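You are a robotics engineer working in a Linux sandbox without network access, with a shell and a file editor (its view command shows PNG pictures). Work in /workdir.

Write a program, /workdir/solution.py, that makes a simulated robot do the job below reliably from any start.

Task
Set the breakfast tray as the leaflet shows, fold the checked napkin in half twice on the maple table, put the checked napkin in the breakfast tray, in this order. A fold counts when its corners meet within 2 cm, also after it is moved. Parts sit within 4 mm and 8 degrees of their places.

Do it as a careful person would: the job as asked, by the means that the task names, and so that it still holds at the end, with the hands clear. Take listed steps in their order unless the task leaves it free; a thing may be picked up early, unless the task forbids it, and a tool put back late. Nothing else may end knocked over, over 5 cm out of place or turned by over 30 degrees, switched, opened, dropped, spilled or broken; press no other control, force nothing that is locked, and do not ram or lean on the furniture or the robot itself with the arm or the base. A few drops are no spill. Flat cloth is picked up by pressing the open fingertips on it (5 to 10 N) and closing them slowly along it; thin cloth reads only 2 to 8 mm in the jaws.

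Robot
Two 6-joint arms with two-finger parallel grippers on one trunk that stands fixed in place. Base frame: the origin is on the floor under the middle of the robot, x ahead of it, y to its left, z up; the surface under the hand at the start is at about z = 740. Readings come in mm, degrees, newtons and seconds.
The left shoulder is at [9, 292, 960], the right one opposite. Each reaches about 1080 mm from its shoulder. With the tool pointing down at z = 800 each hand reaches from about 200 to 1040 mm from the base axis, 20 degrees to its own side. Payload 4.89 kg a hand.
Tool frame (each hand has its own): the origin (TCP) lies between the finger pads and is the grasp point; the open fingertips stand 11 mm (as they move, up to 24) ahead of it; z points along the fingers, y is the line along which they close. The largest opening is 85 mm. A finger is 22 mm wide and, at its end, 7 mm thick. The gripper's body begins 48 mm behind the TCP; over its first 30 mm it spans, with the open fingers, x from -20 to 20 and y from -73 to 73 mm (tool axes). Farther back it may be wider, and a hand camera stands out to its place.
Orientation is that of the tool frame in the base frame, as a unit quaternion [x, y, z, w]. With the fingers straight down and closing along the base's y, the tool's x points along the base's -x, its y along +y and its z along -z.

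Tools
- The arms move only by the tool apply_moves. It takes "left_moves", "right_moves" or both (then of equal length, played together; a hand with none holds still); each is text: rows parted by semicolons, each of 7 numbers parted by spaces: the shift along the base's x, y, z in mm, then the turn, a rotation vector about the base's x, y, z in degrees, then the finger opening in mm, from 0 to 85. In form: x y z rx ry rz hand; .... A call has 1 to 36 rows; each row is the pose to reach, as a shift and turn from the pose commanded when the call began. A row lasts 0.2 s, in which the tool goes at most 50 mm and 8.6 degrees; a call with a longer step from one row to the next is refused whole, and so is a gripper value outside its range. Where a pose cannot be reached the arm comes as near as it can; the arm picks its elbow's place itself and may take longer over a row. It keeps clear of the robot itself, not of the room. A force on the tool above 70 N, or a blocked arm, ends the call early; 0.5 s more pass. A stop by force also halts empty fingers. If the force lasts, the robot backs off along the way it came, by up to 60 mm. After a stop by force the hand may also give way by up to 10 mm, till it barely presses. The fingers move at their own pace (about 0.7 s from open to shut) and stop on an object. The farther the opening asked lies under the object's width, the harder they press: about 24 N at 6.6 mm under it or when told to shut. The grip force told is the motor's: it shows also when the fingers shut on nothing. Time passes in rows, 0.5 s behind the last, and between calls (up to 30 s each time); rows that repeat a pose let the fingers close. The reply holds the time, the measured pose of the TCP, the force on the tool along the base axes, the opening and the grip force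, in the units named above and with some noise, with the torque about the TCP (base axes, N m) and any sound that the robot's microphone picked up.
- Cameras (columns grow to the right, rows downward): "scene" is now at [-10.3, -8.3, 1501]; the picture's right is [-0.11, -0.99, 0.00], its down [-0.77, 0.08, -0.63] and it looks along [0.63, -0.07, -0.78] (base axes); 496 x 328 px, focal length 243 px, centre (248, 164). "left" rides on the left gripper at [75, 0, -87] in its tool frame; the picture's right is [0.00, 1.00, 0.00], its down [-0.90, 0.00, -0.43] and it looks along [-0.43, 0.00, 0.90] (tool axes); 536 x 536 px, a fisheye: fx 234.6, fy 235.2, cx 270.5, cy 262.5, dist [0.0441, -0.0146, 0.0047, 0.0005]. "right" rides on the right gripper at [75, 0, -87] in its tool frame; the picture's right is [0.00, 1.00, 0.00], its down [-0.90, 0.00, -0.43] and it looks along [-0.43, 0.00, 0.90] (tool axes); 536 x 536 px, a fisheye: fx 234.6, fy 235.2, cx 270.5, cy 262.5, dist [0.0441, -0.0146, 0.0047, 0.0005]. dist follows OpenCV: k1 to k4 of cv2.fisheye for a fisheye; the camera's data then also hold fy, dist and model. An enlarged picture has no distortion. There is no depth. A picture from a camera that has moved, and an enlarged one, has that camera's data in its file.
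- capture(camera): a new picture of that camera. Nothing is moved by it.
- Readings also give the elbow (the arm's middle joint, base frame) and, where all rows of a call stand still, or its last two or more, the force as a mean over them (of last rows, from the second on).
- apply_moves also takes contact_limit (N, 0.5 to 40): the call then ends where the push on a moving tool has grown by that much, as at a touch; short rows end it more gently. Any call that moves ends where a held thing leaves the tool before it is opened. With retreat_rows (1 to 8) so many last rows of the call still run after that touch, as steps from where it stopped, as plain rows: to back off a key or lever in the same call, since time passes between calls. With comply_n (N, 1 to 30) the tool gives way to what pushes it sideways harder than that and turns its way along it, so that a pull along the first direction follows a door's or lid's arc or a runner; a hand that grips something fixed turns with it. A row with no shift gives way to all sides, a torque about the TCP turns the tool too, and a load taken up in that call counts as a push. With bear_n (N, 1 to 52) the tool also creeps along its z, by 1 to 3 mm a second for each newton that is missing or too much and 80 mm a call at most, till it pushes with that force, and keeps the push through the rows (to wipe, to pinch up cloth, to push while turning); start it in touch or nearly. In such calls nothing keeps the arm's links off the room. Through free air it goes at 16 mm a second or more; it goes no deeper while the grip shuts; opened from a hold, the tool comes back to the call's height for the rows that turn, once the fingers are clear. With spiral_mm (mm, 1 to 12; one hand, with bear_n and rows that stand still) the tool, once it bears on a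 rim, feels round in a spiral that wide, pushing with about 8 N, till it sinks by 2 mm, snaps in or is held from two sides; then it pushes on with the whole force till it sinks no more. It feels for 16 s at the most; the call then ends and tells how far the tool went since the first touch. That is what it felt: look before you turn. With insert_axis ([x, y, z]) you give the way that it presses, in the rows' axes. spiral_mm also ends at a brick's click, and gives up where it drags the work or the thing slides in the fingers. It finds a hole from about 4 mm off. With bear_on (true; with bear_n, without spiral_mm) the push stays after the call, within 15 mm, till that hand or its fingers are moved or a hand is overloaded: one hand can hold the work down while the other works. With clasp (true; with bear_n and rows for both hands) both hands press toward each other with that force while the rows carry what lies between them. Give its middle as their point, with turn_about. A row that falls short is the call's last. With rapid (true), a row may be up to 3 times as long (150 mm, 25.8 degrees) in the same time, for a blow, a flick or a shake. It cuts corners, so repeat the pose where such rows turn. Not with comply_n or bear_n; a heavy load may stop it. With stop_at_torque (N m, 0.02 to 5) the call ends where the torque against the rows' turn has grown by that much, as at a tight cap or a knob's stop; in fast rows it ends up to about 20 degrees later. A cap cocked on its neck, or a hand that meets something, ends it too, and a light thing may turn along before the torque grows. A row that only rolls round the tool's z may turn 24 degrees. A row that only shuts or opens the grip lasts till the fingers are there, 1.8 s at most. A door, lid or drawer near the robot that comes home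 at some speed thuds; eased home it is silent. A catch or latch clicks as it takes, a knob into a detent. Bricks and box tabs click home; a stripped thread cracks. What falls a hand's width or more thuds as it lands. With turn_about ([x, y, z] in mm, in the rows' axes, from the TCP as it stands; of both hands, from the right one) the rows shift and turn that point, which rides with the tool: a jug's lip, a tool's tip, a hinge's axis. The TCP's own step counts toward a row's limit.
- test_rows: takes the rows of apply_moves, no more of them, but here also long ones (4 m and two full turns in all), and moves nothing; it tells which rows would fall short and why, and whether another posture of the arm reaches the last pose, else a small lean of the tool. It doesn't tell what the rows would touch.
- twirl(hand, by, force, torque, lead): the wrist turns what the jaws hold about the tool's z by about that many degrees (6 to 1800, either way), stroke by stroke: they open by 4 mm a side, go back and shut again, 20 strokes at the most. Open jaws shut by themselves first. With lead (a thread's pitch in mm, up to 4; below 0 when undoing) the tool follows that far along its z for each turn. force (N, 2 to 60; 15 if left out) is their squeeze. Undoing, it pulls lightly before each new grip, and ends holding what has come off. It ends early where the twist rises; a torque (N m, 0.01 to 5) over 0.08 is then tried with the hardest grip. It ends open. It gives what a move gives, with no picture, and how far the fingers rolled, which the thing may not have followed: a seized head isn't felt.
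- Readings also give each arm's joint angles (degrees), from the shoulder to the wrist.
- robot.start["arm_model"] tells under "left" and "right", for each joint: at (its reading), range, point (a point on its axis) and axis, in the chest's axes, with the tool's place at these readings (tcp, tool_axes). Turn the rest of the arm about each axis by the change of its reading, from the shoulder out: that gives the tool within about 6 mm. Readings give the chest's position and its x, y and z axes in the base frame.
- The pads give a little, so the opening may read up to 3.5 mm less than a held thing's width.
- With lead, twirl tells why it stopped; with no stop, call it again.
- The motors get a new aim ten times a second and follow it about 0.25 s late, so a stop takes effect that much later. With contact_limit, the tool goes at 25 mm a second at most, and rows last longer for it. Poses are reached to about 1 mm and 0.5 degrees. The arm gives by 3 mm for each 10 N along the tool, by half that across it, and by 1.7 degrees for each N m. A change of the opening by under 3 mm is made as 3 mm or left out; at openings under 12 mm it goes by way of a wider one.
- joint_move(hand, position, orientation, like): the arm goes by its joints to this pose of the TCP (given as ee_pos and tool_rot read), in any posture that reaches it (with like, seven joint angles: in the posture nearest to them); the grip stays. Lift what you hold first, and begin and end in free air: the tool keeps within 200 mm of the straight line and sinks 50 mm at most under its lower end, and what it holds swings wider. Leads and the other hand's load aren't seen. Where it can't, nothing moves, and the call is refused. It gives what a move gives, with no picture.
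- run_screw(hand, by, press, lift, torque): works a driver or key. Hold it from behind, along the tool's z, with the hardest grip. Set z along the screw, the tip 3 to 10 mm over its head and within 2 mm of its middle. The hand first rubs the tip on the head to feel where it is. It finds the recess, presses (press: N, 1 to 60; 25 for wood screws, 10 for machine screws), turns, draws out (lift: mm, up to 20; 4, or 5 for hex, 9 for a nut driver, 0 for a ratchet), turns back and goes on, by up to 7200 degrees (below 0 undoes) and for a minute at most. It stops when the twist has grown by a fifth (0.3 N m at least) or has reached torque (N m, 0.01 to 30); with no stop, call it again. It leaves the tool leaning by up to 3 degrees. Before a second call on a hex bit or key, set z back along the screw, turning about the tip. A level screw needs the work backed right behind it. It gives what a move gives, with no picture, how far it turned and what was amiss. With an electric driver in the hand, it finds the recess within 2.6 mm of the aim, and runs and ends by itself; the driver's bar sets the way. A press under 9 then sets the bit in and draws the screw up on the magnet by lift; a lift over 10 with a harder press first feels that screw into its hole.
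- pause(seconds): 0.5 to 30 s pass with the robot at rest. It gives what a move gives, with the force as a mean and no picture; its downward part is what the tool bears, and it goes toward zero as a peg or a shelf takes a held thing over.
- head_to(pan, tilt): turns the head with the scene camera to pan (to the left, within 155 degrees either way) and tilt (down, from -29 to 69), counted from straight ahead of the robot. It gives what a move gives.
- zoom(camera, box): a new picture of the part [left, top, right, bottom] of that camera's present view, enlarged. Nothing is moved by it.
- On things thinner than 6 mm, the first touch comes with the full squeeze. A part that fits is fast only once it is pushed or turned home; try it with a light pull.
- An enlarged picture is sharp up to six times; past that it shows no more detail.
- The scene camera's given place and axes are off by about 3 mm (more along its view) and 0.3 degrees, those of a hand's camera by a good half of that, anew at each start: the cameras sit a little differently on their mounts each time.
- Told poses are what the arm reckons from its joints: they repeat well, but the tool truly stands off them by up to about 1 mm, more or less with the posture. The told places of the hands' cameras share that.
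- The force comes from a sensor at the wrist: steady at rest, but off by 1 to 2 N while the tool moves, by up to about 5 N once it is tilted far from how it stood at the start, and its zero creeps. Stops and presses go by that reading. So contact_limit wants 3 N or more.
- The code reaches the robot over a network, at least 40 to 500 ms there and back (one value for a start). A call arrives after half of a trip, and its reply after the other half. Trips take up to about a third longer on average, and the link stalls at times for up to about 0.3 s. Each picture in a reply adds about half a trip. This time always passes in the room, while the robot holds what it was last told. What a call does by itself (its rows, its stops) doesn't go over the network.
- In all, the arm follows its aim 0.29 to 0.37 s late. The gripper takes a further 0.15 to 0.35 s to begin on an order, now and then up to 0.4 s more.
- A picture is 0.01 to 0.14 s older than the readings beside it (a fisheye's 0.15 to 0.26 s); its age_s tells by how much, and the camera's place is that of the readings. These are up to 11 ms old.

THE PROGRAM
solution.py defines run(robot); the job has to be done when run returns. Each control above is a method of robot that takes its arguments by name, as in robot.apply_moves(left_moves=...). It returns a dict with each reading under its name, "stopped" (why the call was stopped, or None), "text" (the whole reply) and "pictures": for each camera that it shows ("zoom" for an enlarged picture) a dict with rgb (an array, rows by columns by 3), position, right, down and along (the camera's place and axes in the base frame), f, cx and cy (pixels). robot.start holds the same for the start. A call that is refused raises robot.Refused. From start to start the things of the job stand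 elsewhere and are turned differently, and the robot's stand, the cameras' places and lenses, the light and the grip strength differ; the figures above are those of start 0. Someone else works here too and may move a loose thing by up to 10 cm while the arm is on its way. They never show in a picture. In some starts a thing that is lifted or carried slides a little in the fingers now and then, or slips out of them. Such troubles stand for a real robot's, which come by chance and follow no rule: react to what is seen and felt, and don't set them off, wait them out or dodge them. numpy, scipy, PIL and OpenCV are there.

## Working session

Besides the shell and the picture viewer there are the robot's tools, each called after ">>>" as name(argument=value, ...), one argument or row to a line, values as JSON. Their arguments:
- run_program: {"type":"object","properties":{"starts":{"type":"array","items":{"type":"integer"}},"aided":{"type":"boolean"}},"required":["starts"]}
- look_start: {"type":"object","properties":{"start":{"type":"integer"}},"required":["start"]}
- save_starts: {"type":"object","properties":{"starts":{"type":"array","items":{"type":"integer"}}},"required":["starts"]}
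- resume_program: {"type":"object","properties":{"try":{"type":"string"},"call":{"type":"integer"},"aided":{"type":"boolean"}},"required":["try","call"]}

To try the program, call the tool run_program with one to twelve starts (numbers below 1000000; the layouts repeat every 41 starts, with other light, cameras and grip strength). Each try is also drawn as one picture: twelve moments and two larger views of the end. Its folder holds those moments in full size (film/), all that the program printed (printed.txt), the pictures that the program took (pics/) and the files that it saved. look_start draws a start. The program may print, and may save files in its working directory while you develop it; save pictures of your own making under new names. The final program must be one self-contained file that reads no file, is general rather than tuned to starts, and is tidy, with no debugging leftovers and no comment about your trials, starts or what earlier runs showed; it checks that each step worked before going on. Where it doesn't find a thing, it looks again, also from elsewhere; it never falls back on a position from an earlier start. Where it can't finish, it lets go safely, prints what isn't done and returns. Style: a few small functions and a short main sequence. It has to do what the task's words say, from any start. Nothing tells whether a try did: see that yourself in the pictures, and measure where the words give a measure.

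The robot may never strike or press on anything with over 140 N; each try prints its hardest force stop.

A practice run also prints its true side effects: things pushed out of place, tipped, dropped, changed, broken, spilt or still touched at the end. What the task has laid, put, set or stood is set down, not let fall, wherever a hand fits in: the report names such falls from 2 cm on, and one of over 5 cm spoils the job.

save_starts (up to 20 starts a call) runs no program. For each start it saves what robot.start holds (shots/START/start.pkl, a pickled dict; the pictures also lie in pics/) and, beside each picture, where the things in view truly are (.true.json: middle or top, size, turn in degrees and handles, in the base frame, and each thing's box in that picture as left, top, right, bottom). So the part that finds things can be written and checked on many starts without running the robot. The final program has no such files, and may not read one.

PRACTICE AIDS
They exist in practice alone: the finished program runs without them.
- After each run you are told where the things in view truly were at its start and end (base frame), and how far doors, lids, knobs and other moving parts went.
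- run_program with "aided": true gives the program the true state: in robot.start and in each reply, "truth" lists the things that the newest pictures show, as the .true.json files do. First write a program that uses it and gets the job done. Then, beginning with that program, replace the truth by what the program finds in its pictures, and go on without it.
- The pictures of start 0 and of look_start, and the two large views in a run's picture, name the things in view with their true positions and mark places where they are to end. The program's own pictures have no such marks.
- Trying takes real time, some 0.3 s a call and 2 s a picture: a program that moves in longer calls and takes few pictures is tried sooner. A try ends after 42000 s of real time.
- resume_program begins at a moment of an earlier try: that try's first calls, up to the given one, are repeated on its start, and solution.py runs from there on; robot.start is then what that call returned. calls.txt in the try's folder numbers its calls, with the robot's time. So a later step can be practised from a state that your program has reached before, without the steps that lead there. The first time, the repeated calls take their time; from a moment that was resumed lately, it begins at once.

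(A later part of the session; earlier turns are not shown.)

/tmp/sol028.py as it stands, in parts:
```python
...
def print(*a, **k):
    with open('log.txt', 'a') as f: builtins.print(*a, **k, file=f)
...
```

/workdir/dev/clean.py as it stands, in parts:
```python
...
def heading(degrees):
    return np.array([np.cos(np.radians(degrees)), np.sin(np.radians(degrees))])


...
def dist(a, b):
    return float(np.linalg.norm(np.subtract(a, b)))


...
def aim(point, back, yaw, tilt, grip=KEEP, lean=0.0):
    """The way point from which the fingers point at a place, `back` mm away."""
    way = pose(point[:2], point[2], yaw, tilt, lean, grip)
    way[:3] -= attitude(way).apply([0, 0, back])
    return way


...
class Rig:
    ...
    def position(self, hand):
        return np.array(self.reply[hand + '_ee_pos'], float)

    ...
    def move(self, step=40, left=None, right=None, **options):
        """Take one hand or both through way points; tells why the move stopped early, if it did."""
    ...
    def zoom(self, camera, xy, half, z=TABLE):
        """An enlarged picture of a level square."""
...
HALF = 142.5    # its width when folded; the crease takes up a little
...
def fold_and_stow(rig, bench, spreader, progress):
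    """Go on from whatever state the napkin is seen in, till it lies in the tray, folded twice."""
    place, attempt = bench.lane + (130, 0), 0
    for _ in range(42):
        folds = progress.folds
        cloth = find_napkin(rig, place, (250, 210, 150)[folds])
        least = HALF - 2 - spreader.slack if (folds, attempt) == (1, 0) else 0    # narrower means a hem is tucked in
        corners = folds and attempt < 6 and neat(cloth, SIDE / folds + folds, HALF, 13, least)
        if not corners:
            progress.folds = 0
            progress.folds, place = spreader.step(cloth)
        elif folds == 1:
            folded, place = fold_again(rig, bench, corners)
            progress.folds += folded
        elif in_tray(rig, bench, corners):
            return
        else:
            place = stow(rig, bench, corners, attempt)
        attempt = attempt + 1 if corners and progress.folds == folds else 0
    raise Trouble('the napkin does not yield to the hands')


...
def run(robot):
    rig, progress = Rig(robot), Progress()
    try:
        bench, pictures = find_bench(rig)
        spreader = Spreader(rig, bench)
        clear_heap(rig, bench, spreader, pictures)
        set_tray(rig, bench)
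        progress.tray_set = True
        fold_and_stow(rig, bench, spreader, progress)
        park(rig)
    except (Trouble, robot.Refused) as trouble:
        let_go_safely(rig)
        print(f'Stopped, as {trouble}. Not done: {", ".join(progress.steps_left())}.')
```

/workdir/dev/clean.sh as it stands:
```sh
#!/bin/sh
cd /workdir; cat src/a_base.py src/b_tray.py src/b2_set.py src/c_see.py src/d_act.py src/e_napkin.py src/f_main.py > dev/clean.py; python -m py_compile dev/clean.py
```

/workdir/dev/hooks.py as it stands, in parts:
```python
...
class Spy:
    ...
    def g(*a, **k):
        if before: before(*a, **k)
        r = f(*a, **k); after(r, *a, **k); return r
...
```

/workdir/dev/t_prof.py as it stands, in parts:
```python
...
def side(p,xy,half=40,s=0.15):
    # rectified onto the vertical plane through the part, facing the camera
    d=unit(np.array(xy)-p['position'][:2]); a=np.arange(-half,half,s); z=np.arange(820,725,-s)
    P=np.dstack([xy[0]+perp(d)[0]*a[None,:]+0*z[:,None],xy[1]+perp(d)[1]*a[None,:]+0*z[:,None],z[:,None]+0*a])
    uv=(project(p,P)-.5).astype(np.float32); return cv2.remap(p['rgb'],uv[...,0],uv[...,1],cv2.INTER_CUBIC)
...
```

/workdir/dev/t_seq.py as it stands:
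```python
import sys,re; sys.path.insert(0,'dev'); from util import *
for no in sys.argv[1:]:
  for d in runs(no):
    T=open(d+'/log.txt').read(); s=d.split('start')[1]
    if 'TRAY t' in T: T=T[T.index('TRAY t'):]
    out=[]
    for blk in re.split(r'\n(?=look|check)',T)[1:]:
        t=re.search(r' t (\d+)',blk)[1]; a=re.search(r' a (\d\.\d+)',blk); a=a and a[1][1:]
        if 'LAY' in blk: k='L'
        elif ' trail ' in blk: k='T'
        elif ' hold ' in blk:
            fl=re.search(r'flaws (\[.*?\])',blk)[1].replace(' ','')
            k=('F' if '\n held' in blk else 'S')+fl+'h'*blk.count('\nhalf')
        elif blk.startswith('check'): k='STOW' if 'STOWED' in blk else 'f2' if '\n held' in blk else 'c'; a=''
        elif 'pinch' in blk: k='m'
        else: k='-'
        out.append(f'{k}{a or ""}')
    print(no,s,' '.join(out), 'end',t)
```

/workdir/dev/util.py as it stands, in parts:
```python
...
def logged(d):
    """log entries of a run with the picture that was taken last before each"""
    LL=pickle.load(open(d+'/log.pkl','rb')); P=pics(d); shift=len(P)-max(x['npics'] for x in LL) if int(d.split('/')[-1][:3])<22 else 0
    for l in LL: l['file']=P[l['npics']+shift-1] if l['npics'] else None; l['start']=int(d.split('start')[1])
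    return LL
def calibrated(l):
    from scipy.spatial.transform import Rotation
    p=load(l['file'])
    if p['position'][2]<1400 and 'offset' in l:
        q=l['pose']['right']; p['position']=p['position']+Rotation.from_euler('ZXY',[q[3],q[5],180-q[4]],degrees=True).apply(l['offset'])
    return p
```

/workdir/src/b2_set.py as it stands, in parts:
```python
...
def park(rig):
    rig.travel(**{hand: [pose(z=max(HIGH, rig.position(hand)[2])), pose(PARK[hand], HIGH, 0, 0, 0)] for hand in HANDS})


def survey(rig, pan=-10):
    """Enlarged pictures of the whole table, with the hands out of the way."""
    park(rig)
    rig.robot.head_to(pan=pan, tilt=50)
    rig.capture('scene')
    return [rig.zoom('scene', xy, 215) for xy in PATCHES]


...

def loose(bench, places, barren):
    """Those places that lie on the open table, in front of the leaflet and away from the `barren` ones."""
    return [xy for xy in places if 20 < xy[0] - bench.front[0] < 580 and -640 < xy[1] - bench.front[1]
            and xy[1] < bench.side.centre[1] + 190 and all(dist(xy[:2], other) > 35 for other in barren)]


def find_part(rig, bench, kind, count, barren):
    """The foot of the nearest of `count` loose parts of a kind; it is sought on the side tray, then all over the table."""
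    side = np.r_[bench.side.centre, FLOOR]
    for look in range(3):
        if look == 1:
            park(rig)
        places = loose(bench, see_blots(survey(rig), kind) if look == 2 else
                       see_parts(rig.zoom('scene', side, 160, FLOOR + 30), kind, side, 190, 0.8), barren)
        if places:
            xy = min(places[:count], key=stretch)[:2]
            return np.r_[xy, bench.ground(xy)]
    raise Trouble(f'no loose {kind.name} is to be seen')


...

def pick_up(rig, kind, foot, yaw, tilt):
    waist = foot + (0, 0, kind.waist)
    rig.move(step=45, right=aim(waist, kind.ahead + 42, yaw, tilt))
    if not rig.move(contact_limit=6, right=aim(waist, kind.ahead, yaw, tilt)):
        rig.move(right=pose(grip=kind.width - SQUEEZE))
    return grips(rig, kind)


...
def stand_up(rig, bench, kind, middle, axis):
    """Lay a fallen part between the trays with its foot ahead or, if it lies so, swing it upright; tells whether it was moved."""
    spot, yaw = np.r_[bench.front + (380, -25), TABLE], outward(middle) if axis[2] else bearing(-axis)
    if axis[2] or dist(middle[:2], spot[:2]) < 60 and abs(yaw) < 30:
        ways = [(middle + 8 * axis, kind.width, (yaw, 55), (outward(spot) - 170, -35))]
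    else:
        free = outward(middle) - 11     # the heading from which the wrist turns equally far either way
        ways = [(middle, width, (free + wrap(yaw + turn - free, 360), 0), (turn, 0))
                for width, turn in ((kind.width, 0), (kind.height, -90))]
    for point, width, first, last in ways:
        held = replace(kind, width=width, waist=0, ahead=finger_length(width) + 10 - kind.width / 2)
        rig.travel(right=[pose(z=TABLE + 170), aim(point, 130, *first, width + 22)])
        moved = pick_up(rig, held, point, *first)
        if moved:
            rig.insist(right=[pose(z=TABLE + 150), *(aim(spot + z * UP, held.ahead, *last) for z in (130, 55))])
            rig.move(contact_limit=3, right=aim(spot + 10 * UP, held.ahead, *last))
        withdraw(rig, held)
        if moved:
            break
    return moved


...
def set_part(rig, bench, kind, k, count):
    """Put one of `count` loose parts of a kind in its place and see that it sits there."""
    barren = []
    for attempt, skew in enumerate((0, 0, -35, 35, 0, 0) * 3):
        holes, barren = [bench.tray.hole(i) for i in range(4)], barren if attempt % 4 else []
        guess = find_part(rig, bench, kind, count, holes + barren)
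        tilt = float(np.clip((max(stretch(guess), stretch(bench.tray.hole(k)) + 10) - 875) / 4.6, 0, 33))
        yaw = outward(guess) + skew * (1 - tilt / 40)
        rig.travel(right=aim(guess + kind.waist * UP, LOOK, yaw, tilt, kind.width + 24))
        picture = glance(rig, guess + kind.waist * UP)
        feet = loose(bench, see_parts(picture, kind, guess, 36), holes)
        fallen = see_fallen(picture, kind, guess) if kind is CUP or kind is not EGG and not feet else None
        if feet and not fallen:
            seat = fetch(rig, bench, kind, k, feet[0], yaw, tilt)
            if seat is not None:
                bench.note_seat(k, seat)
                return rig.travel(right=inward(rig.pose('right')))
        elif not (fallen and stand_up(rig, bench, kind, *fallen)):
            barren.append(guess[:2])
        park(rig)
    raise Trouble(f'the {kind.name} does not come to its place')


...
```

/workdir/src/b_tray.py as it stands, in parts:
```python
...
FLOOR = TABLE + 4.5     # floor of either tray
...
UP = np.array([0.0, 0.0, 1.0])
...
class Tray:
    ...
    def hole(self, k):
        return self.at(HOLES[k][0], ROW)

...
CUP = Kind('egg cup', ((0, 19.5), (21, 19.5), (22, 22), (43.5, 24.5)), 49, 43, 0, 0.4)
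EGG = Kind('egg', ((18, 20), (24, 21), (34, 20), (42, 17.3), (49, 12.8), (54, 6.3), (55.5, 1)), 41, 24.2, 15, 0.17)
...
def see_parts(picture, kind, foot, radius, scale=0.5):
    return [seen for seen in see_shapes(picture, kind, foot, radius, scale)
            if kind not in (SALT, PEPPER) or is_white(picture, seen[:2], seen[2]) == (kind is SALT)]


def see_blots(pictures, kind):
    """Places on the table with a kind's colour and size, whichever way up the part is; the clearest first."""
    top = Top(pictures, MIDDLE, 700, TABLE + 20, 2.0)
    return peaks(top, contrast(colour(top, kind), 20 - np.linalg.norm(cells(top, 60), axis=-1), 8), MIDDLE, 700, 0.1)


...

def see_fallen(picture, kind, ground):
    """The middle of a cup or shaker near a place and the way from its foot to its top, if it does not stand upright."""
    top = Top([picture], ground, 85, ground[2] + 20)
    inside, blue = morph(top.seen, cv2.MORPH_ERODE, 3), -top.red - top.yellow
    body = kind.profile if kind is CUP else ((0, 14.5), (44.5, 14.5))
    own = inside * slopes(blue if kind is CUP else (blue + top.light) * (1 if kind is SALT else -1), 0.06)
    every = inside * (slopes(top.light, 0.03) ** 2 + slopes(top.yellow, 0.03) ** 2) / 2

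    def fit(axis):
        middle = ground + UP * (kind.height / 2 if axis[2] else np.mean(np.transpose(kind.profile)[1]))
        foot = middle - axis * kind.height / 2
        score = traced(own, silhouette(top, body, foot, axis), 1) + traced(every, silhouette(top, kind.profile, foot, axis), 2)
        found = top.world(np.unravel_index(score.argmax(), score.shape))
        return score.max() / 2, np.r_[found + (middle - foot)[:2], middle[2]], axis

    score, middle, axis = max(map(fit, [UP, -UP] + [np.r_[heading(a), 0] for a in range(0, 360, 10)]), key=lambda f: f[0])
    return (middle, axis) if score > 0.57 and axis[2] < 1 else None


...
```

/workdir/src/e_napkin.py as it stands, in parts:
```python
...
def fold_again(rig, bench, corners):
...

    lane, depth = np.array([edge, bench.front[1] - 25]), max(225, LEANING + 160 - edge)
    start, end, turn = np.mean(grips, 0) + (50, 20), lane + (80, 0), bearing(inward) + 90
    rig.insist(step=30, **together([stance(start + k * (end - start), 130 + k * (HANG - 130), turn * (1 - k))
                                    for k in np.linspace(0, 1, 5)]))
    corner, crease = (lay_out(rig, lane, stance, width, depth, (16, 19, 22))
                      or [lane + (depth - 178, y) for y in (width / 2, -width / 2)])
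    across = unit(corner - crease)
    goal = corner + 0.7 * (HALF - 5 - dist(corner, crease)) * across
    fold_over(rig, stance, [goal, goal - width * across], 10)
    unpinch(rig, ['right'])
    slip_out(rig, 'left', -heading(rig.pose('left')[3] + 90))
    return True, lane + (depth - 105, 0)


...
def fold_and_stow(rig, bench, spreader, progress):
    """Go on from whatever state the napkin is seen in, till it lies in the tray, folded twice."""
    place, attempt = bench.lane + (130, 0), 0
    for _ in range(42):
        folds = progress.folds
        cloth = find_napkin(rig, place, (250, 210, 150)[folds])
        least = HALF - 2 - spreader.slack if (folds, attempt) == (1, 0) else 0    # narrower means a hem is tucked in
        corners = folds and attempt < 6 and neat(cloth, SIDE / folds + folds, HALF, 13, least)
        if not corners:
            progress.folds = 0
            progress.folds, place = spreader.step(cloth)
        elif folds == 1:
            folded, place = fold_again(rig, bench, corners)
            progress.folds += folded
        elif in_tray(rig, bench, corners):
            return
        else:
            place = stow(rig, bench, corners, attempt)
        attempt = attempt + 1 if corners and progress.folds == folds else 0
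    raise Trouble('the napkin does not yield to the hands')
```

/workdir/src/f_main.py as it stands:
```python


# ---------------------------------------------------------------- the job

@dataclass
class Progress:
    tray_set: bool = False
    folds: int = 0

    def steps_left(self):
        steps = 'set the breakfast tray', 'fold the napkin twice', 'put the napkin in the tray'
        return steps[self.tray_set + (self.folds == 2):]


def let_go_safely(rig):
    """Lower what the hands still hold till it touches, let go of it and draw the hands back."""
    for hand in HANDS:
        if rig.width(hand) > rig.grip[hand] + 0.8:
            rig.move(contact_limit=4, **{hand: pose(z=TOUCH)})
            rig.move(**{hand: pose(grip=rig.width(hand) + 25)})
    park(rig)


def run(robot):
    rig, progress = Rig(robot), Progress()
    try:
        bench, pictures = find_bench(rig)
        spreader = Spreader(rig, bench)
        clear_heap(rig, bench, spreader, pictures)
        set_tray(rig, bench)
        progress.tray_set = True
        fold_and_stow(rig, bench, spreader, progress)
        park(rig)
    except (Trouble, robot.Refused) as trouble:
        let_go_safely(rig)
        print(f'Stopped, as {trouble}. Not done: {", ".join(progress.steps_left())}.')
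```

```bash
cd /workdir && python - <<'EOF'
import re
def sub(path, old, new):
    s=open(path).read(); assert s.count(old)==1, (path, old, s.count(old)); open(path,'w').write(s.replace(old,new))
sub('src/e_napkin.py', "    goal = corner + 0.7 * (HALF - 5 - dist(corner, crease)) * across\n", "    goal = corner + (6, 0) - 3 * across\n")
sub('src/e_napkin.py', "least = HALF - 2 - spreader.slack if", "least = HALF - 7 - spreader.slack / 2 if")
sub('src/b_tray.py', "def see_fallen(picture, kind, ground):", "def see_fallen(picture, kind, ground, least):")
sub('src/b_tray.py', """    score, middle, axis = max(map(fit, [UP, -UP] + [np.r_[heading(a), 0] for a in range(0, 360, 10)]), key=lambda f: f[0])
    return (middle, axis) if score > 0.57 and axis[2] < 1 else None
""", """    axes = [UP] * (least > 0.5) + [-UP] + [np.r_[heading(a), 0] for a in range(0, 360, 10)]
    score, middle, axis = max(map(fit, axes), key=lambda found: found[0])
    return (middle, axis) if score > least and axis[2] < 1 else None
""")
sub('src/b2_set.py', '''def loose(bench, places, barren):
    """Those places that lie on the open table, in front of the leaflet and away from the `barren` ones."""
    return [xy for xy in places if 20 < xy[0] - bench.front[0] < 580 and -640 < xy[1] - bench.front[1]
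            and xy[1] < bench.side.centre[1] + 190 and all(dist(xy[:2], other) > 35 for other in barren)]
''', '''def loose(bench, places, barren=()):
    """Those places that lie on the open table, in front of the leaflet and away from the holes and the `barren` ones."""
    shunned = [*barren, *map(bench.tray.hole, range(4))]
    return [xy for xy in places if 20 < xy[0] - bench.front[0] < 580 and -640 < xy[1] - bench.front[1]
            and xy[1] < bench.side.centre[1] + 190 and all(dist(xy[:2], other) > 35 for other in shunned)]
''')
sub('src/b2_set.py', '''    for look in range(3):
        if look == 1:
            park(rig)
        places = loose(bench, see_blots(survey(rig), kind) if look == 2 else
                       see_parts(rig.zoom('scene', side, 160, FLOOR + 30), kind, side, 190, 0.8), barren)
''', '''    for look, shunned in enumerate((barren, barren, barren, ())):
        if look == 1:
            park(rig)
        places = loose(bench, see_blots(survey(rig), kind) if look > 1 else
                       see_parts(rig.zoom('scene', side, 160, FLOOR + 30), kind, side, 190, 0.8), shunned)
''')
sub('src/b2_set.py', '''def pick_up(rig, kind, foot, yaw, tilt):
    waist = foot + (0, 0, kind.waist)
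    rig.move(step=45, right=aim(waist, kind.ahead + 42, yaw, tilt))
    if not rig.move(contact_limit=6, right=aim(waist, kind.ahead, yaw, tilt)):
''', '''def pick_up(rig, kind, foot, yaw, tilt, shortfall=0):
    """Grip a part, unless the fingers meet something more than `shortfall` before it; tells whether they hold it."""
    before, around = (aim(foot + kind.waist * UP, kind.ahead + back, yaw, tilt) for back in (42, 0))
    rig.move(step=45, right=before)
    if not rig.move(contact_limit=6, right=around) or dist(rig.position('right'), around[:3]) < shortfall:
''')
sub('src/b2_set.py', "moved = pick_up(rig, held, point, *first)", "moved = pick_up(rig, held, point, *first, shortfall=6)")
sub('src/b2_set.py', '''        holes, barren = [bench.tray.hole(i) for i in range(4)], barren if attempt % 4 else []
        guess = find_part(rig, bench, kind, count, holes + barren)
''', '''        barren, least = barren if attempt % 4 else [], 0.57 if kind is CUP else max(0.57 - attempt / 100, 0.45)
        guess = find_part(rig, bench, kind, count, barren)
''')
sub('src/b2_set.py', '''        feet = loose(bench, see_parts(picture, kind, guess, 36), holes)
        fallen = see_fallen(picture, kind, guess) if kind is CUP or kind is not EGG and not feet else None
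''', '''        feet = loose(bench, see_parts(picture, kind, guess, 36))
        fallen = see_fallen(picture, kind, guess, least) if kind is CUP or kind is not EGG and not feet else None
''')
sub('src/b2_set.py', "elif not (fallen and stand_up(rig, bench, kind, *fallen)):", "elif not (fallen and loose(bench, fallen[:1]) and stand_up(rig, bench, kind, *fallen)):")
EOF
python dev/t_seq.py 030 2>&1 | cut -c1-900; cat dev/clean.sh dev/mk.sh; cat dev/dry.py | head -60
```

```text
030 19 S[20,20].55 T.37 T.37 -.41 L.40 L.37 S[4,2]hh.66 F[2,3]h.64 F[3,1]h.48 c L.38 L.36 L.34 T.34 S[4,20].55 F[7,2]h.62 c c f2 c c STOW end 1225
030 21 L.53 F[6,1]h.64 c c f2 c c STOW end 471
030 23 -.46 L.45 T.39 T.46 L.49 S[20,3].66 T.51 -.36 L.36 L.37 T.36 -.46 T.45 T.32 L.38 S[4,5]hh.46 L.63 S[16,3].75 S[20,3].63 S[11,3]hh.63 S[13,2].61 L.62 -.72 end 1099
030 24 -.45 S[2,2]hh.46 L.44 L.39 S[20,8].54 S[2,13].61 F[3,3]h.63 c c f2 c c c STOW end 1038
030 26 L.42 S[6,2]hh.65 S[3,10].66 F[3,3]h.67 F[3,3]h.48 L.47 S[3,4]hh.66 F[3,3]h.64 c c f2 c c c c STOW end 1016
030 27 m.42 T.41 -.57 S[2,2].57 S[14,5].58 F[3,3]h.67 c c f2 c c STOW end 589
030 28 -.42 L.41 L.67 S[2,20].68 S[5,3]hh.63 F[4,5]h.58 c c f2 c c STOW end 774
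030 30 L.34 S[2,3].48 S[20,3].58 F[2,3]h.62 c c f2 c c STOW end 923
030 31 -.46 L.45 F[6,1]hh.63 c c f2 c c STOW end 780
030 32 m.34 L.35 L.32 L.42 S[3,15].77 F[3,2]h.65 c S[8,8].46 T.26 T.28 L.37 T.27 T.26 -.34 L.34 L.39 L.42 F[3,11]h.62 S[3,6]hh.46 L.39 -.36 end 992
030 34 S[2,8].56 L.52 F[5,3]h.67 c c f2 c c c c STOW end 603
030 35 -.62 S[20,2].62 F[4,2]hh.55 c c f2 c c c c STOW end 720
#!/bin/sh
cd /workdir; cat src/a_base.py src/b_tray.py src/b2_set.py src/c_see.py src/d_act.py src/e_napkin.py src/f_main.py > dev/clean.py; python -m py_compile dev/clean.py
#!/bin/sh
# usage: mk.sh extra files...   (development build with logging hooks)
cd /workdir; cat src/a_base.py src/b_tray.py src/b2_set.py src/c_see.py src/d_act.py src/e_napkin.py src/f_main.py dev/dbg.py dev/hooks.py "$@" > solution.py; python -m py_compile solution.py
"""dry run of the single napkin steps on a kinematic stand-in, with drawn views"""
import sys,os,tempfile,importlib.util,numpy as np
sys.path.insert(0,'/workdir/dev'); from fake import *
spec=importlib.util.spec_from_file_location('sol','/workdir/solution.py'); m=importlib.util.module_from_spec(spec); spec.loader.exec_module(m)
os.chdir(tempfile.mkdtemp()); f=Fake(int(sys.argv[1])); rig=m.Rig(m.Spy(f)); bench=m.true_bench(); e=bench.front[0]; y=bench.lane[1]
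m.TRUTH['checked napkin']['own_corners']=[[e+45,y-70,741]]*4; m.Spy.keep=lambda s,r: None; m.see_edge=lambda c,g: g
cur=[None]; f.scene=lambda s,c: cur[0]; sp=m.Spreader(rig,bench)
def see(p,xy,half=250): cur[0]=p; return m.look_down(rig,np.array(xy,float),half)
print('side'); print(sp.step(see(square((e+190,y),0),(e+130,y))),sp.history)
for yaw in (20,50,-30):
    print('corner'); sp.history=['swing']*4; print(sp.step(see(square((e+170,y),yaw,(200,234)),(e+130,y))),sp.history)
print('trail'); sp.history=['miss']*3; print(sp.step(see(square((e+170,y),yaw,(200,234)),(e+130,y))),sp.history)
lane2=np.array([e,-m.ASIDE-m.SIDE/4]); c=see(square((e+120,265),0,(146,293)),(e+130,265)); C=m.neat(c,293,146,11)
m.push_to_edge=lambda rig,hand,edge,corners,jut: (np.array([e-24,m.SIGN[hand]*118.]),np.array([e-24,m.SIGN[hand]*118.])+146*m.heading(-14*m.SIGN[hand]),e)
cur[0]=square((e+250,bench.front[1]-25),0,(293,146)); print('fold2',m.fold_again(rig,bench,C))
cur[0]=square(bench.tray.middle,20,(146,146)); print('stow',m.stow(rig,bench,C,3))
print(open('log.txt').read()[:2500])
```

```bash
cd /workdir && cat src/c_see.py; cat dev/e24.py | head -60; cat dev/dry2.py | head -30
```

```text
# ---------------------------------------------------------------- seeing the napkin

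SIDE = 293.0    # length of the napkin's side
HALF = 142.5    # its width when folded; the crease takes up a little
CHECK = 33.5    # period of its pattern
BORDER = 4.4    # a hem runs this far outside the middle of a stripe
WHOLE = 7.5     # the tip of a corner that lies flat is nearer than this to the outline
ROUGH = 20.0    # the same measure for a corner that is only guessed at
ACROSS = np.linspace(2, 2 + CHECK, 16, endpoint=False)


@dataclass
class Corner:
    """A square corner; the cloth lies between its side `first` and the side left of that.

    `flaw` is how much of its tip is missing, as when it is curled.
    """
    tip: np.ndarray
    first: np.ndarray
    flaw: float = 0.0

    @property
    def second(self):
        return perp(self.first)

    @property
    def inward(self):
        return unit(self.first + self.second)

    @property
    def lack(self):
        """How far its tip has drawn back along either side."""
        return 0.7 * max(0.0, self.flaw - 5)


@dataclass
class Hem:
    """A straight piece of the napkin's own border, with the cloth on its left."""
    start: np.ndarray
    end: np.ndarray
    quality: float

    @property
    def along(self):
        return unit(self.end - self.start)

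    @property
    def length(self):
        return dist(self.start, self.end)


def cloth_mask(top):
    """Where the napkin is. Its colours lie on one curve from white to yellow; wood is redder."""
    lit = top.seen & (top.light > -1.3)
    tint = np.clip(top.yellow, -0.3, 0.7)
    curve = np.array([-0.23, 0.36, -0.055])
    dots = morph(lit & (top.yellow > 0.26) & (top.red - np.polyval(curve, tint) < 0.07), cv2.MORPH_OPEN, 2 / top.scale)
    dots &= largest(away(dots) * top.scale < 24, dots)
    if dots.sum() * top.scale ** 2 < 400:
        return None
    gap = away(dots) * top.scale
    core = morph(dots, cv2.MORPH_CLOSE, 20 / top.scale) & lit
    curve[1:] += np.polyfit(tint[core], (top.red - np.polyval(curve, tint))[core], 1)
    shade = top.light - blur(top.light * dots, 14 / top.scale) / (blur(dots, 14 / top.scale) + 1e-12)
    features = np.dstack([70 + 900 * (top.red - np.polyval(curve, tint)),
                          120 + 150 * np.minimum(top.yellow, -0.22), 120 + 25 * np.clip(shade, -3, 0.2)])
    labels = np.where((gap > 32) | ~top.seen, cv2.GC_BGD, cv2.GC_PR_BGD).astype(np.uint8)
    labels[core | (lit & (gap < 24) & (features[..., 0] < 88) & (shade > -0.3))] = cv2.GC_PR_FGD
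    labels[morph(dots, cv2.MORPH_ERODE, 2 / top.scale) | morph(core, cv2.MORPH_ERODE, 10 / top.scale)] = cv2.GC_FGD
    box = ndimage.find_objects((gap < 48).astype(int))[0]
    part = np.ascontiguousarray(labels[box])
    cv2.setRNGSeed(0)
    cv2.grabCut(np.ascontiguousarray(features[box].clip(0, 255).astype(np.uint8)), part, None,
                np.zeros((1, 65)), np.zeros((1, 65)), 2, cv2.GC_INIT_WITH_MASK)
    labels[box] = part
    return ndimage.binary_fill_holes(largest(morph(labels & 1, cv2.MORPH_OPEN, 2 / top.scale)))


def straight_runs(outline, tolerance=4.0, least=45):
    count, ring, runs, last = len(outline), np.vstack([outline, outline]), [], 0
    for first in range(count):
        last, grew = max(last, first + 2), False
        while last + 1 < first + count:
            chord = ring[first:last + 2] - ring[first]
            if np.abs(chord @ perp(chord[-1])).max() >= tolerance * np.linalg.norm(chord[-1]):
                break
            last, grew = last + 1, True
        if grew and dist(ring[last], ring[first]) >= least:
            runs.append(ring[first:last + 1])
    return runs


def hem_offset(wave):
    """How far a hem lies from the line at which the phase of the stripes was taken."""
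    return wrap(np.angle(wave) * CHECK / (2 * np.pi) - BORDER, CHECK / 2)


class Cloth:
    """The napkin in a top view: its outline, hems and corners."""

    def __init__(self, top, mask):
        self.top, self.mask = top, mask.astype(np.float32)
        self.pattern = np.clip(1 - np.exp(-top.yellow - 0.24), 0, 0.62)
        self.pattern /= np.percentile(self.pattern[mask], 90)
        self.centre = top.world(np.argwhere(mask).mean(0))
        self.openness = mask.sum() * (top.scale / SIDE) ** 2
        self.outline = self.trace(mask)
        self.hems = self.find_hems()
        self.corners = self.find_corners()

    def trace(self, mask, spacing=3.0):
        contour = max(cv2.findContours(mask.astype(np.uint8), cv2.RETR_EXTERNAL, cv2.CHAIN_APPROX_NONE)[0], key=len)
        ring = self.top.world(ndimage.gaussian_filter1d(contour[:, 0, ::-1].astype(float), 2, axis=0, mode='wrap'))
        if cv2.contourArea(ring.astype(np.float32), oriented=True) < 0:
            ring = ring[::-1]
        ring = np.vstack([ring, ring[:1]])
        run = np.r_[0, np.cumsum(np.linalg.norm(np.diff(ring, axis=0), axis=1))]
        return np.stack([np.interp(np.arange(0, run[-1], spacing), run, c) for c in ring.T], 1)

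    def covers(self, xy):
        return self.top.at(self.mask, xy) > 0.5

    def gap(self, xy):
        return np.linalg.norm(self.outline - xy, axis=1).min()

    def weave(self, origin, along, lengths, depths=ACROSS):
        """Complex amplitudes of the stripes that run along a strip and of those that cross it."""
        strip = self.top.at(self.pattern, origin + lengths[:, None, None] * along + depths[None, :, None] * perp(along))
        strip = (strip - strip.mean()) / 0.16
        return (np.mean(strip * np.exp(2j * np.pi * depths / CHECK)[None, :]),
                np.mean(strip * np.exp(2j * np.pi * lengths / CHECK)[:, None]))

    def hem_along(self, run):
        """The hem that a straight run of the outline follows; None where it is a mere fold."""
        middle = run[2:-2].mean(0)
        along = np.linalg.svd(run[2:-2] - middle, full_matrices=False)[2][0]
        along *= np.sign(along @ (run[-1] - run[0]))
        lengths = np.arange((run[0] - middle) @ along, (run[-1] - middle) @ along, 2.0)
        waves = {turn: self.weave(middle, heading(bearing(along) + turn), lengths)[0] for turn in range(-10, 11)}
        turn = max(waves, key=lambda t: abs(waves[t]))
        wave = waves[turn]
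        if abs(wave) < 0.55 or abs(hem_offset(wave)) > 4 or abs(np.radians(turn)) * np.ptp(lengths) > 9:
            return None
        along = heading(bearing(along) + turn)
        line = middle + perp(along) * hem_offset(wave) + np.arange(lengths[0] - 25, lengths[-1] + 25)[:, None] * along
        line = line[largest(self.covers(line + 7 * perp(along)) & ~self.covers(line - 9 * perp(along)))]
        return Hem(line[0], line[-1], abs(wave)) if len(line) > 40 else None

    def corner_at(self, guess, first_side):
        """The napkin's own corner near a place, if the cloth lies flat there, left of `first_side`."""
        sides = [heading(bearing(first_side) + turn) for turn in range(-12, 13, 2)]
        x = max(sides, key=lambda side: np.abs(self.weave(guess, side, ACROSS)).sum())
        y, waves = perp(x), np.array(self.weave(guess, x, ACROSS))
        if np.abs(waves).min() < 0.55 or np.abs(hem_offset(waves)).max() > 5.5:
            return None
        corner = guess + y * hem_offset(waves[0]) + x * hem_offset(waves[1])
        out = np.arange(10, 45, 3.0)[:, None]
        inside, outside = (self.covers(corner + np.vstack([out * x + d * y, out * y + d * x])).mean() for d in (6, -6))
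        return Corner(corner, x, self.gap(corner)) if inside > 0.9 and outside < 0.1 else None

    def find_corners(self):
        """The napkin's own corners: those seen as such, and those where two hems would meet."""
        found = [self.corner_at(*end) for hem in self.hems for end in ((hem.start, hem.along), (hem.end, perp(hem.along)))]
        for before, after in permutations(self.hems, 2):
            if perp(before.along) @ after.along > 0.95:
                tip = before.end + before.along * np.linalg.solve(np.c_[before.along, after.along], after.start - before.end)[0]
                if max(dist(tip, before.end), dist(tip, after.start)) < 50:
                    found.append(Corner(tip, after.along, max(WHOLE, self.gap(tip))))
        kept = []
        for corner in filter(None, found):
            if all(dist(corner.tip, known.tip) > 20 for known in kept):
                kept.append(corner)
        return kept

    def yellow_hems(self, corner):
        """How many of a corner's hems run along a yellow stripe; that differs by one between neighbouring corners."""
        offsets = np.angle(self.weave(corner.tip, corner.first, ACROSS)) * CHECK / (2 * np.pi) - BORDER
        return int(np.sum(np.abs(wrap(offsets, CHECK)) < CHECK / 4))

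    def rough_corner(self, hem, way):
        """Where the cloth ends along a hem's line, behind its start (1) or past its end (-1), taken as a corner."""
        along, inward = way * hem.along, perp(hem.along)
        known = [corner for corner in self.corners if dist(corner.tip, (hem.start, hem.end)[way < 0]) < 50]
        if known:
            return known[0]
        steps = np.mgrid[-220:30:3, -12:36:3].reshape(2, -1).T
        tips = (hem.start, hem.end)[way < 0] + steps @ np.array([along, inward])
        room = self.covers(tips[:, None] + np.array([(4, 28), (14, 4), (34, 4), (14, 52)]) @ np.array([along, inward])).all(1)
        return Corner(tips[np.argmin(np.where(room, steps @ (1, 1.3), np.inf))], along if way > 0 else inward, ROUGH)

    def outer_corner(self, guess, first_side):
        """The square corner of the outline near a place, whether hems or folds make it."""
        ring, outward = self.outline, -unit(first_side + perp(first_side))
        near = np.linalg.norm(ring - guess, axis=1) < 70
        if not near.any():
            return None
        ring = np.roll(ring, -np.argmax(np.where(near, ring @ outward, -np.inf)), 0)
        ahead, behind = ring[4:22], ring[-21:-3]

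        def misfit(x):
            offsets = np.r_[ahead @ perp(x) - np.median(ahead @ perp(x)), behind @ x - np.median(behind @ x)]
            return np.abs(offsets).mean()

        x = min((heading(bearing(first_side) + turn) for turn in range(-25, 26)), key=misfit)
        tip = x * np.median(behind @ x) + perp(x) * np.median(ahead @ perp(x))
        return Corner(tip, x, self.gap(tip)) if misfit(x) < 4 else None

    def vertex(self, corner):
        """The outline's own tip at a corner; a raised hem, which shifts the corner's sides, does not mislead it."""
        spread = np.linalg.norm(self.outline - corner.tip, axis=1)
        return self.outline[np.argmin(self.outline @ corner.inward + 10 * np.maximum(spread - 40, 0))] - 2.5 * corner.inward

    def box(self):
        """The corners of the rectangle that fits the outline best, and how far most of the outline strays from it."""
        ring, tangents = self.outline, np.roll(self.outline, -3, 0) - np.roll(self.outline, 3, 0)
        tangents = tangents @ (1, 1j)
        yaw = np.degrees(np.angle(np.sum(tangents ** 4))) / 4
        sides = [heading(yaw + 90 * k) for k in range(4)]
        lines = [np.median(ring[np.abs(np.angle(tangents / (side @ (1, 1j)))) < np.pi / 4] @ perp(side)) for side in sides]
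        depth = np.min([ring @ perp(side) - line for side, line in zip(sides, lines)], 0)
        return ([Corner(perp(sides[k]) * lines[k] + perp(sides[k - 1]) * lines[k - 1], sides[k]) for k in range(4)],
                np.percentile(np.abs(depth), 92))

    def find_hems(self):
        found, kept = filter(None, map(self.hem_along, straight_runs(self.outline))), []
        for hem in sorted(found, key=lambda h: -h.length * min(h.quality, 0.9)):
            middle = (hem.start + hem.end) / 2
            if not any(k.along @ hem.along > 0.9 and 0 < (middle - k.start) @ k.along < k.length for k in kept):
                kept.append(hem)
        return kept


def see_edge(cloth, guess):
    """Where along x the table's front edge runs, from the step in brightness and colour beside the napkin."""
    top = cloth.top
    band = np.abs(top.origin[0] + np.arange(len(top.light)) * top.scale - guess) < 22
    bare = ~morph(cloth.mask, cv2.MORPH_DILATE, 12)[band].any(0) & top.seen[band].all(0)
    if not band.any() or bare.sum() * top.scale < 40:
        return guess
    step = sum(np.abs(np.median(np.gradient(image[:, bare], axis=0), axis=1)) for image in (top.light, top.red, top.yellow))
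    return top.world((np.argmax(blur(step[:, None], 1)[:, 0] * band), 0))[0]


def see_cloth(pictures, centre, half, z=TABLE + 2, scale=1.0):
    top = Top(pictures, centre, half, z, scale)
    mask = cloth_mask(top)
    return Cloth(top, mask) if mask is not None and mask.sum() * scale ** 2 > 1500 else None
class Enough(Exception): pass
DROPPED = []
def drop(rig, bench, kind, k, tilt):
    D = np.random.default_rng(int(abs(rig.robot.start['right_ee_pos'][0] * 10))); victim = (SALT, PEPPER, None, None)[D.integers(4)]
    if kind is victim and not DROPPED:
        DROPPED.append(1); p = rig.pose('right'); print(' DROP', end='')
        rig.insist(right=[pose(z=850), pose(yaw=p[3] + D.uniform(-50, 50), tilt=48)]); rig.move(contact_limit=3, right=pose(z=825)); rig.move(right=pose(grip=kind.width + 25)); rig.move(right=pose(z=900)); rig.move(right=pose(grip=kind.width - SQUEEZE))
spy('put_in', lambda *a: None, drop)
def _fallen(r, picture, kind, ground):
    t = true_part(kind, ground); print(' fallen', r and (fmt(r[0][:2] - t['centre'][:2]) if t else '?'), r and fmt(r[1], 2), t and (t.get('tilt'), t.get('yaw')), end='')
spy('see_fallen', _fallen)
spy('stand_up', lambda r, rig, *a: print(' moved', r, f't {rig.reply["time_s"]:.0f}', end=''))
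spy('unpinch', lambda *a: None, lambda rig, hands: len(hands) == 2 and abs(rig.pose('left')[3] + 90) < 15 and rig.position('left')[2] > TOUCH + 5 and at_tips(rig, 'left', 'landed'))
def run(robot):
    import traceback
    rig, progress = Rig(Spy(robot)), Progress(); RIG.append(rig)
    def failed(e): print('\nEND', traceback.format_exc()[-900:] if not isinstance(e, (Trouble, Enough)) else repr(e)); let_go_safely(rig)
    try:
        bench, pictures = find_bench(rig); spreader = Spreader(rig, bench)
        clear_heap(rig, bench, spreader, pictures)
        try: set_tray(rig, bench)
        except Exception as e: failed(e)
        print('\nTRAY t', rig.reply['time_s'], 'real', round(time.time() - T0), end=''); LIMIT[0] = rig.reply['time_s'] + 680
        fold_and_stow(rig, bench, spreader, progress); park(rig); print('\nDONE', end='')
    except Exception as e: failed(e)
    print(' t', rig.reply['time_s'], 'real', round(time.time() - T0))
import sys,os,tempfile,importlib.util,numpy as np
sys.path.insert(0,'/workdir/dev'); from fake import *
spec=importlib.util.spec_from_file_location('sol','/workdir/solution.py'); m=importlib.util.module_from_spec(spec); spec.loader.exec_module(m)
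for n in map(int,sys.argv[1:]):
    os.chdir(tempfile.mkdtemp()); f=Fake(n); m.RIG.clear(); m.TRUTH.clear(); rig=m.Rig(m.Spy(f)); m.RIG.append(rig); bench=m.true_bench(); m.park(rig); print(n,bench.front)
    for kind in (m.SALT,m.CUP):
        for a in (0,25,-25,90,150,175,-170,-90):
            for off in ((380,-25),(300,100)):
                m.stand_up(rig,bench,kind,np.r_[bench.front+off,755],-np.r_[m.heading(a),0]); m.park(rig)
        m.stand_up(rig,bench,kind,np.r_[bench.front+off,765],-m.UP); m.park(rig)
    m.see_parts=lambda p,k,foot,*a:[foot]; m.see_blots=lambda p,k:[bench.side.centre]
    m.topple(None,rig,bench)
    print(open('log.txt').read()[-300:])
```

```bash
cd /workdir && sed -i 's/def _fallen(r, picture, kind, ground):/def _fallen(r, picture, kind, ground, least):/' dev/e24.py && sed -i 's/    for _ in range(42):/    for _ in range(36):/' src/e_napkin.py && sed -i 's/except (Trouble, robot.Refused) as trouble:/except (Trouble, robot.Refused, ValueError) as trouble:/' src/f_main.py && sh dev/mk.sh dev/traylog.py dev/clothlog.py dev/e24.py && sh dev/clean.sh && (timeout 250 python dev/dry.py 0 2>&1 | cut -c1-200 | head -30) ; python -m pyflakes dev/clean.py 2>&1 | head; cat dev/fake.py | head -70
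```

```text
side
(True, array([452., -45.])) ['swing']
corner
(False, array([504.6811993, 105.       ])) ['swing', 'swing', 'swing', 'swing', 'lay']
corner
(False, array([508.4662576, 105.       ])) ['swing', 'swing', 'swing', 'swing', 'lay']
corner
(False, array([504.78814825, 105.        ])) ['swing', 'swing', 'swing', 'swing', 'lay']
trail
(False, array([452., -45.])) ['miss', 'miss', 'miss', 'trail']
UNREACHABLE right [ 502.  265. 1215.] False [ 48.  61. -14.  48.  90.  48.]
UNREACHABLE right [ 502.  265. 1215.] False [ 48.  61. -14.  48.  90.  48.]
fold2 (True, array([ 500., -115.]))
stow [ 694.56504607 -473.84153332]

look v0 call 5 t 2 real 1 open 0.2 top 66 [0, 0, 0, 0, 0, 0] a 0.99 box [291, 291] stray 0 [[0,0,1],[0,0,1],[0,0,1],[0,0,1]] pinch [np.float64(4.0), np.float64(4.0)] hold 263 p389 flaws [4, 3] turn -0
half v2 call 16 t 18 real 1 open 0.2 top 66 [0, 0, 0, 0, 0, 0] w [np.float64(4.0), np.float64(4.0)] seen [[5.0, 146.0], [4.0, -146.0]] true [[5,-70,1],[5,-70,1],[5,-70,1],[5,-70,1]]
 held t 21 w [np.float64(4.0), np.float64(4.0)] [0, 0, 0, 0, 0, 0] [[-28,-201,1],[-28,-201,1],[-28,-201,1],[-28,-201,1]] tip z 27 lean [-0.  0.]
 landed t 24 w [np.float64(4.0), np.float64(4.0)] [0, 0, 0, 0, 0, 0] [[-28,-201,1],[-28,-201,1],[-28,-201,1],[-28,-201,1]] tip z 10 lean [-0.  0.] un [np.float64(4.0), np.float64(4.0)]
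look v3 call 28 t 31 real 2 open 0.2 top 66 [0, 0, 0, 0, 0, 0] a 0.54 box [233, 198] stray 0 [[0,0,1],[0,0,1],[0,0,1],[0,0,1]] pinch [np.float64(4.0), np.float64(4.0)] un [np.float64(4.0), np.float64(
look v4 call 45 t 60 real 4 open 0.2 top 66 [0, 0, 0, 0, 0, 0] a 0.54 box [199, 233] stray 0 [[0,0,1],[0,0,1],[0,0,1],[0,0,1]] pinch [np.float64(4.0), np.float64(4.0)] un [np.float64(4.0), np.float64(
look v5 call 62 t 91 real 5 open 0.2 top 66 [0, 0, 0, 0, 0, 0] a 0.54 box [233, 199] stray 0 [[0,0,1],[0,0,1],[0,0,1],[0,0,1]] pinch [np.float64(4.0), np.float64(4.0)] un [np.float64(4.0), np.float64(
look v6 call 79 t 120 real 6 open 0.2 top 66 [0, 0, 0, 0, 0, 0] a 0.54 box [233, 199] stray 0 [[0,0,1],[0,0,1],[0,0,1],[0,0,1]] pinch [np.float64(4.0)] un [np.float64(4.0)] trail right
look v7 call 94 t 145 real 7 open 0.2 top 66 [0, 0, 0, 0, 0, 0] a 0.49 box [291, 143] stray 0 [[0,0,1],[0,0,1],[0,0,1],[0,0,1]]
 scooped t 154 w [np.float64(4.0), np.float64(89.0)] [0, 0, 0, 0, 0, 0] [[59,-252,1],[59,-252,1],[59,-252,1],[59,-252,1]] tip z 2 lean [-0. 55.] pinch [np.float64(4.0)]
half v9 call 110 t 173 real 8 open 0.2 top 66 [0, 0, 0, 0, 0, 0] w [np.float64(4.0), np.float64(4.0)] seen [[-9.0, 71.0], [-9.0, -72.0]] true [[-68,0,1],[-68,0,1],[-68,0,1],[-68,0,1]]
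 held t 176 w [np.float64(4.0), np.float64(4.0)] [0, 0, 0, 0, 0, 0] [[-87,-63,1],[-87,-63,1],[-87,-63,1],[-87,-63,1]] tip z 11 lean [25. 45.] un [np.float64(4.0)]
 slip t 182 w [np.float64(4.0), np.float64(46.0)] [0, 0, 0, 0, 0, 0] [[-87,-63,1],[-87,-63,1],[-87,-63,1],[-87,-63,1]] tip z 11 lean [25. 45.]
 slipped [0, 0
python3.13: No module named pyflakes
"""kinematic stand-in to catch typos: python dev/fake.py START"""
import sys,pickle,json,os,numpy as np,importlib.util,tempfile
from scipy.spatial.transform import Rotation as Rot
sys.path.insert(0,'/workdir/dev'); from kin import Arm
class Fake:
    class Refused(Exception): pass
    def __init__(s,n):
        s.start=pickle.load(open(f'/workdir/shots/{n}/start.pkl','rb')); s.r=dict(s.start); s.r["stopped"]=None; s.r["right_ft_force"]=[0,0,0]
        s.start['truth']=json.load(open(f'/workdir/shots/{n}/pics/000_scene.true.json'))['things']
        s.arm={h:Arm(s.start['arm_model'][h],np.array([0,0,960.])) for h in ('left','right')}; s.q={h:s.arm[h].q0.copy() for h in s.arm}
        s.mount={h:(np.array(s.r[h+'_ee_pos']),Rot.from_quat(s.r[h+'_tool_rot'])) for h in s.arm}; s.scene=None
    def apply_moves(s,**k):
        r=dict(s.r)
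        for h in s.arm:
            if h+'_moves' not in k: continue
            T=np.array([[float(v) for v in row.split()] for row in k[h+'_moves'].split(';')]); assert len(T)<=36
            p0,R0=np.array(r[h+'_ee_pos']),Rot.from_quat(r[h+'_tool_rot']); p,R=p0,R0; m=3 if k.get('rapid') else 1
            for t in T:
                p1,R1=p0+t[:3],Rot.from_rotvec(t[3:6],degrees=True)*R0
                assert np.linalg.norm(p1-p)<=50*m and np.degrees((R1*R.inv()).magnitude())<=8.6*m and 0<=t[6]<=85,(t,k); p,R=p1,R1
                q,ok=s.arm[h].ik(p,R.as_matrix(),s.q[h])
                if ok: s.q[h]=q
                if not ok or (q<s.arm[h].lim[:,0]).any() or (q>s.arm[h].lim[:,1]).any(): print('UNREACHABLE',h,p.round(),ok,np.degrees(q).round())
            if 'contact_limit' in k and p[0]>340: p[2]=max(p[2],765)
            r[h+'_ee_pos'],r[h+'_tool_rot'],r[h+'_gripper_width']=list(p),list(R.as_quat()),t[6]+4
        r['time_s']=round(r['time_s']+len(T)*.2+.7,1); s.r=r; return r
    def pause(s,seconds): return s.r
    def head_to(s,**k): return s.r
    def test_rows(s,**k): return dict(text='')
    def pic(s,camera):
        p=dict(s.start['pictures'][camera])
        if s.scene and camera!='scene': p=s.scene(s,camera)
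        elif camera!='scene': p=dict(s.start['pictures']['scene'])
        return p
    def capture(s,camera): return dict(s.r,pictures={camera:s.start['pictures'][camera]})
    def zoom(s,camera,box):
        assert box[0]<box[2] and box[1]<box[3],box
        return dict(s.r,pictures={'zoom':s.pic(camera)})
def square(centre,yaw,size=(293,293),edge=332):
    """a drawn top view of a flat napkin"""
    n=1600; a=(np.arange(n)-n/2); X=700-a[:,None]+0*a; Y=-100-a[None,:]+0*a[:,None]; c,s_=np.cos(np.radians(yaw)),np.sin(np.radians(yaw))
    u=(X-centre[0])*c+(Y-centre[1])*s_+size[0]/2; v=-(X-centre[0])*s_+(Y-centre[1])*c+size[1]/2
    k=((np.cos((u-4.4)*2*np.pi/33.5)>0)*1+(np.cos((v-4.4)*2*np.pi/33.5)>0))/2
    col=np.array([185,170,150.])*(1-k[...,None])+np.array([175,125,45.])*k[...,None]
    im=np.where(((u>0)&(u<size[0])&(v>0)&(v<size[1]))[...,None],col,np.array([180,142,100.]))+np.random.randn(n,n,3)*2
    return dict(rgb=im.clip(0,255).astype(np.uint8),position=np.array([700,-100,100742.]),right=np.array([0,-1.,0]),down=np.array([-1.,0,0]),along=np.array([0,0,-1.]),f=1e5,cx=n/2,cy=n/2)
if __name__=='__main__':
    spec=importlib.util.spec_from_file_location('sol','/workdir/solution.py'); m=importlib.util.module_from_spec(spec); spec.loader.exec_module(m)
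    os.chdir(tempfile.mkdtemp()); f=Fake(int(sys.argv[1])); tb=[t for t in f.start['truth'] if t['name']=='maple table'][0]['top']
    N=[t for t in f.start['truth'] if 'napkin' in t['name']][0]; e=tb[0]-390; y=max(tb[1]+45,-60); flat=square((e+190,y),0); strip=square((e+120,y),0,(146,293)); strip2=square((e+190,y),0,(293,146)); quad=square((e+120,y),3,(146,146)); heap=square(N['centre'],30,(120,120))
    def scene(s,c):
        t=open('log.txt').read() if os.path.exists('log.txt') else ''; n=t.count('FOLD'); xy=np.array(s.r['right_ee_pos'][:2])
        if 'trail' in t: m.TRUTH['checked napkin']=dict(m.TRUTH['checked napkin'],centre=[e+130,y,741])
        if n>=2: return quad if t.count('check')<2 else square((e-10+73-34,-230),0,(146,146)) if xy[0]<600 else square(xy-(50,0),20,(146,146))
        if n==1: return strip2 if 'check' in t else strip
        return heap if xy[0]>680 else flat
    f.scene=scene
    N['own_corners']=[[e+45,y-70,741]]*4
    m.see_edge=lambda top,g: g; m.Spy.keep=lambda s,r,k=m.Spy.keep: m.TRUTH or k(s,r); m.run(f)
    print(open('log.txt').read()[:3000])
```

```bash
cd /workdir && cat > /tmp/t.py <<'EOF'
import os; os.environ['OMP_NUM_THREADS']=os.environ['OPENBLAS_NUM_THREADS']='1'
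import sys; sys.path.insert(0,'dev'); from fallen_data import *; import clean as S; from clean import *
for s,kn,t0 in ((24,'PEPPER',354),(30,'SALT',407)):
    for l in [l for l in logged(f'runs/030_start{s}') if l['tag']=='glance' and l['t']>t0][:5]:
        p=calibrated(l); kind=getattr(S,kn); g=np.array(l['point'])-(0,0,kind.waist)
        T=[(t['centre'][:2],t['tilt'],t['yaw']) for t in l['truth'] if NAMES.get(t['name'])==kn and dist(t['centre'][:2],g[:2])<80]
        print(s,g.round(),T,[(le,(lambda f:f and (f[0].round().tolist(),f[1].round(1).tolist()))(S.see_fallen(p,kind,g,le))) for le in (0.53,0.45)])
EOF
timeout 500 python /tmp/t.py
```

```text
24 [666.  61. 744.] [([658.0, 53.0], 90, 110.0)] [(0.53, ([660.0, 54.0, 759.0], [-0.9, -0.3, 0.0])), (0.45, ([660.0, 54.0, 759.0], [-0.9, -0.3, 0.0]))]
24 [ 364. -633.  740.] [] [(0.53, None), (0.45, None)]
24 [ 731. -510.  744.] [] [(0.53, None), (0.45, None)]
24 [666.  61. 744.] [([658.0, 53.0], 90, 110.0)] [(0.53, ([660.0, 54.0, 759.0], [-0.9, -0.3, 0.0])), (0.45, ([660.0, 54.0, 759.0], [-0.9, -0.3, 0.0]))]
24 [ 370. -637.  740.] [] [(0.53, None), (0.45, None)]
30 [719.  32. 744.] [([687.0, 27.0], 180, 17.0)] [(0.53, None), (0.45, ([683.0, 27.0, 773.0], [-0.0, -0.0, -1.0]))]
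30 [ 457. -257.  740.] [] [(0.53, None), (0.45, ([469.0, -259.0, 754.0], [-1.0, 0.0, 0.0]))]
30 [ 669. -713.  740.] [] [(0.53, None), (0.45, None)]
30 [719.  32. 744.] [([687.0, 27.0], 180, 17.0)] [(0.53, None), (0.45, ([682.0, 26.0, 773.0], [-0.0, -0.0, -1.0]))]
30 [ 457. -257.  740.] [] [(0.53, None), (0.45, ([468.0, -192.0, 754.0], [-1.0, -0.2, 0.0]))]
```

```bash
cd /workdir && sh dev/clean.sh && cp dev/clean.py solution.py && mkdir -p old/src_031 && cp src/*.py old/src_031/ && cp solution.py old/solution_031.py && python - <<'EOF'
import ast,builtins,symtable
src=open('solution.py').read(); import importlib.util
spec=importlib.util.spec_from_file_location('s','solution.py'); m=importlib.util.module_from_spec(spec); import sys; sys.modules['s']=m; spec.loader.exec_module(m)
def walk(t):
    for s in t.get_symbols():
        if s.is_global() and s.is_referenced() and not hasattr(m,s.get_name()) and not hasattr(builtins,s.get_name()): print('UNDEFINED',t.get_name(),s.get_name())
    for c in t.get_children(): walk(c)
walk(symtable.symtable(src,'s','exec'))
import re
for n in [k for k in vars(m) if not k.startswith('_')]:
    if len(re.findall(r'\b'+n+r'\b',src))<2: print('unused',n)
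print(len(src.splitlines()), max(map(len,src.splitlines())))
EOF
grep -n "print\|open(\|truth" solution.py
```

```text
UNDEFINED top x
UNDEFINED top y
1800 130
1800:        print(f'Stopped, as {trouble}. Not done: {", ".join(progress.steps_left())}.')
```

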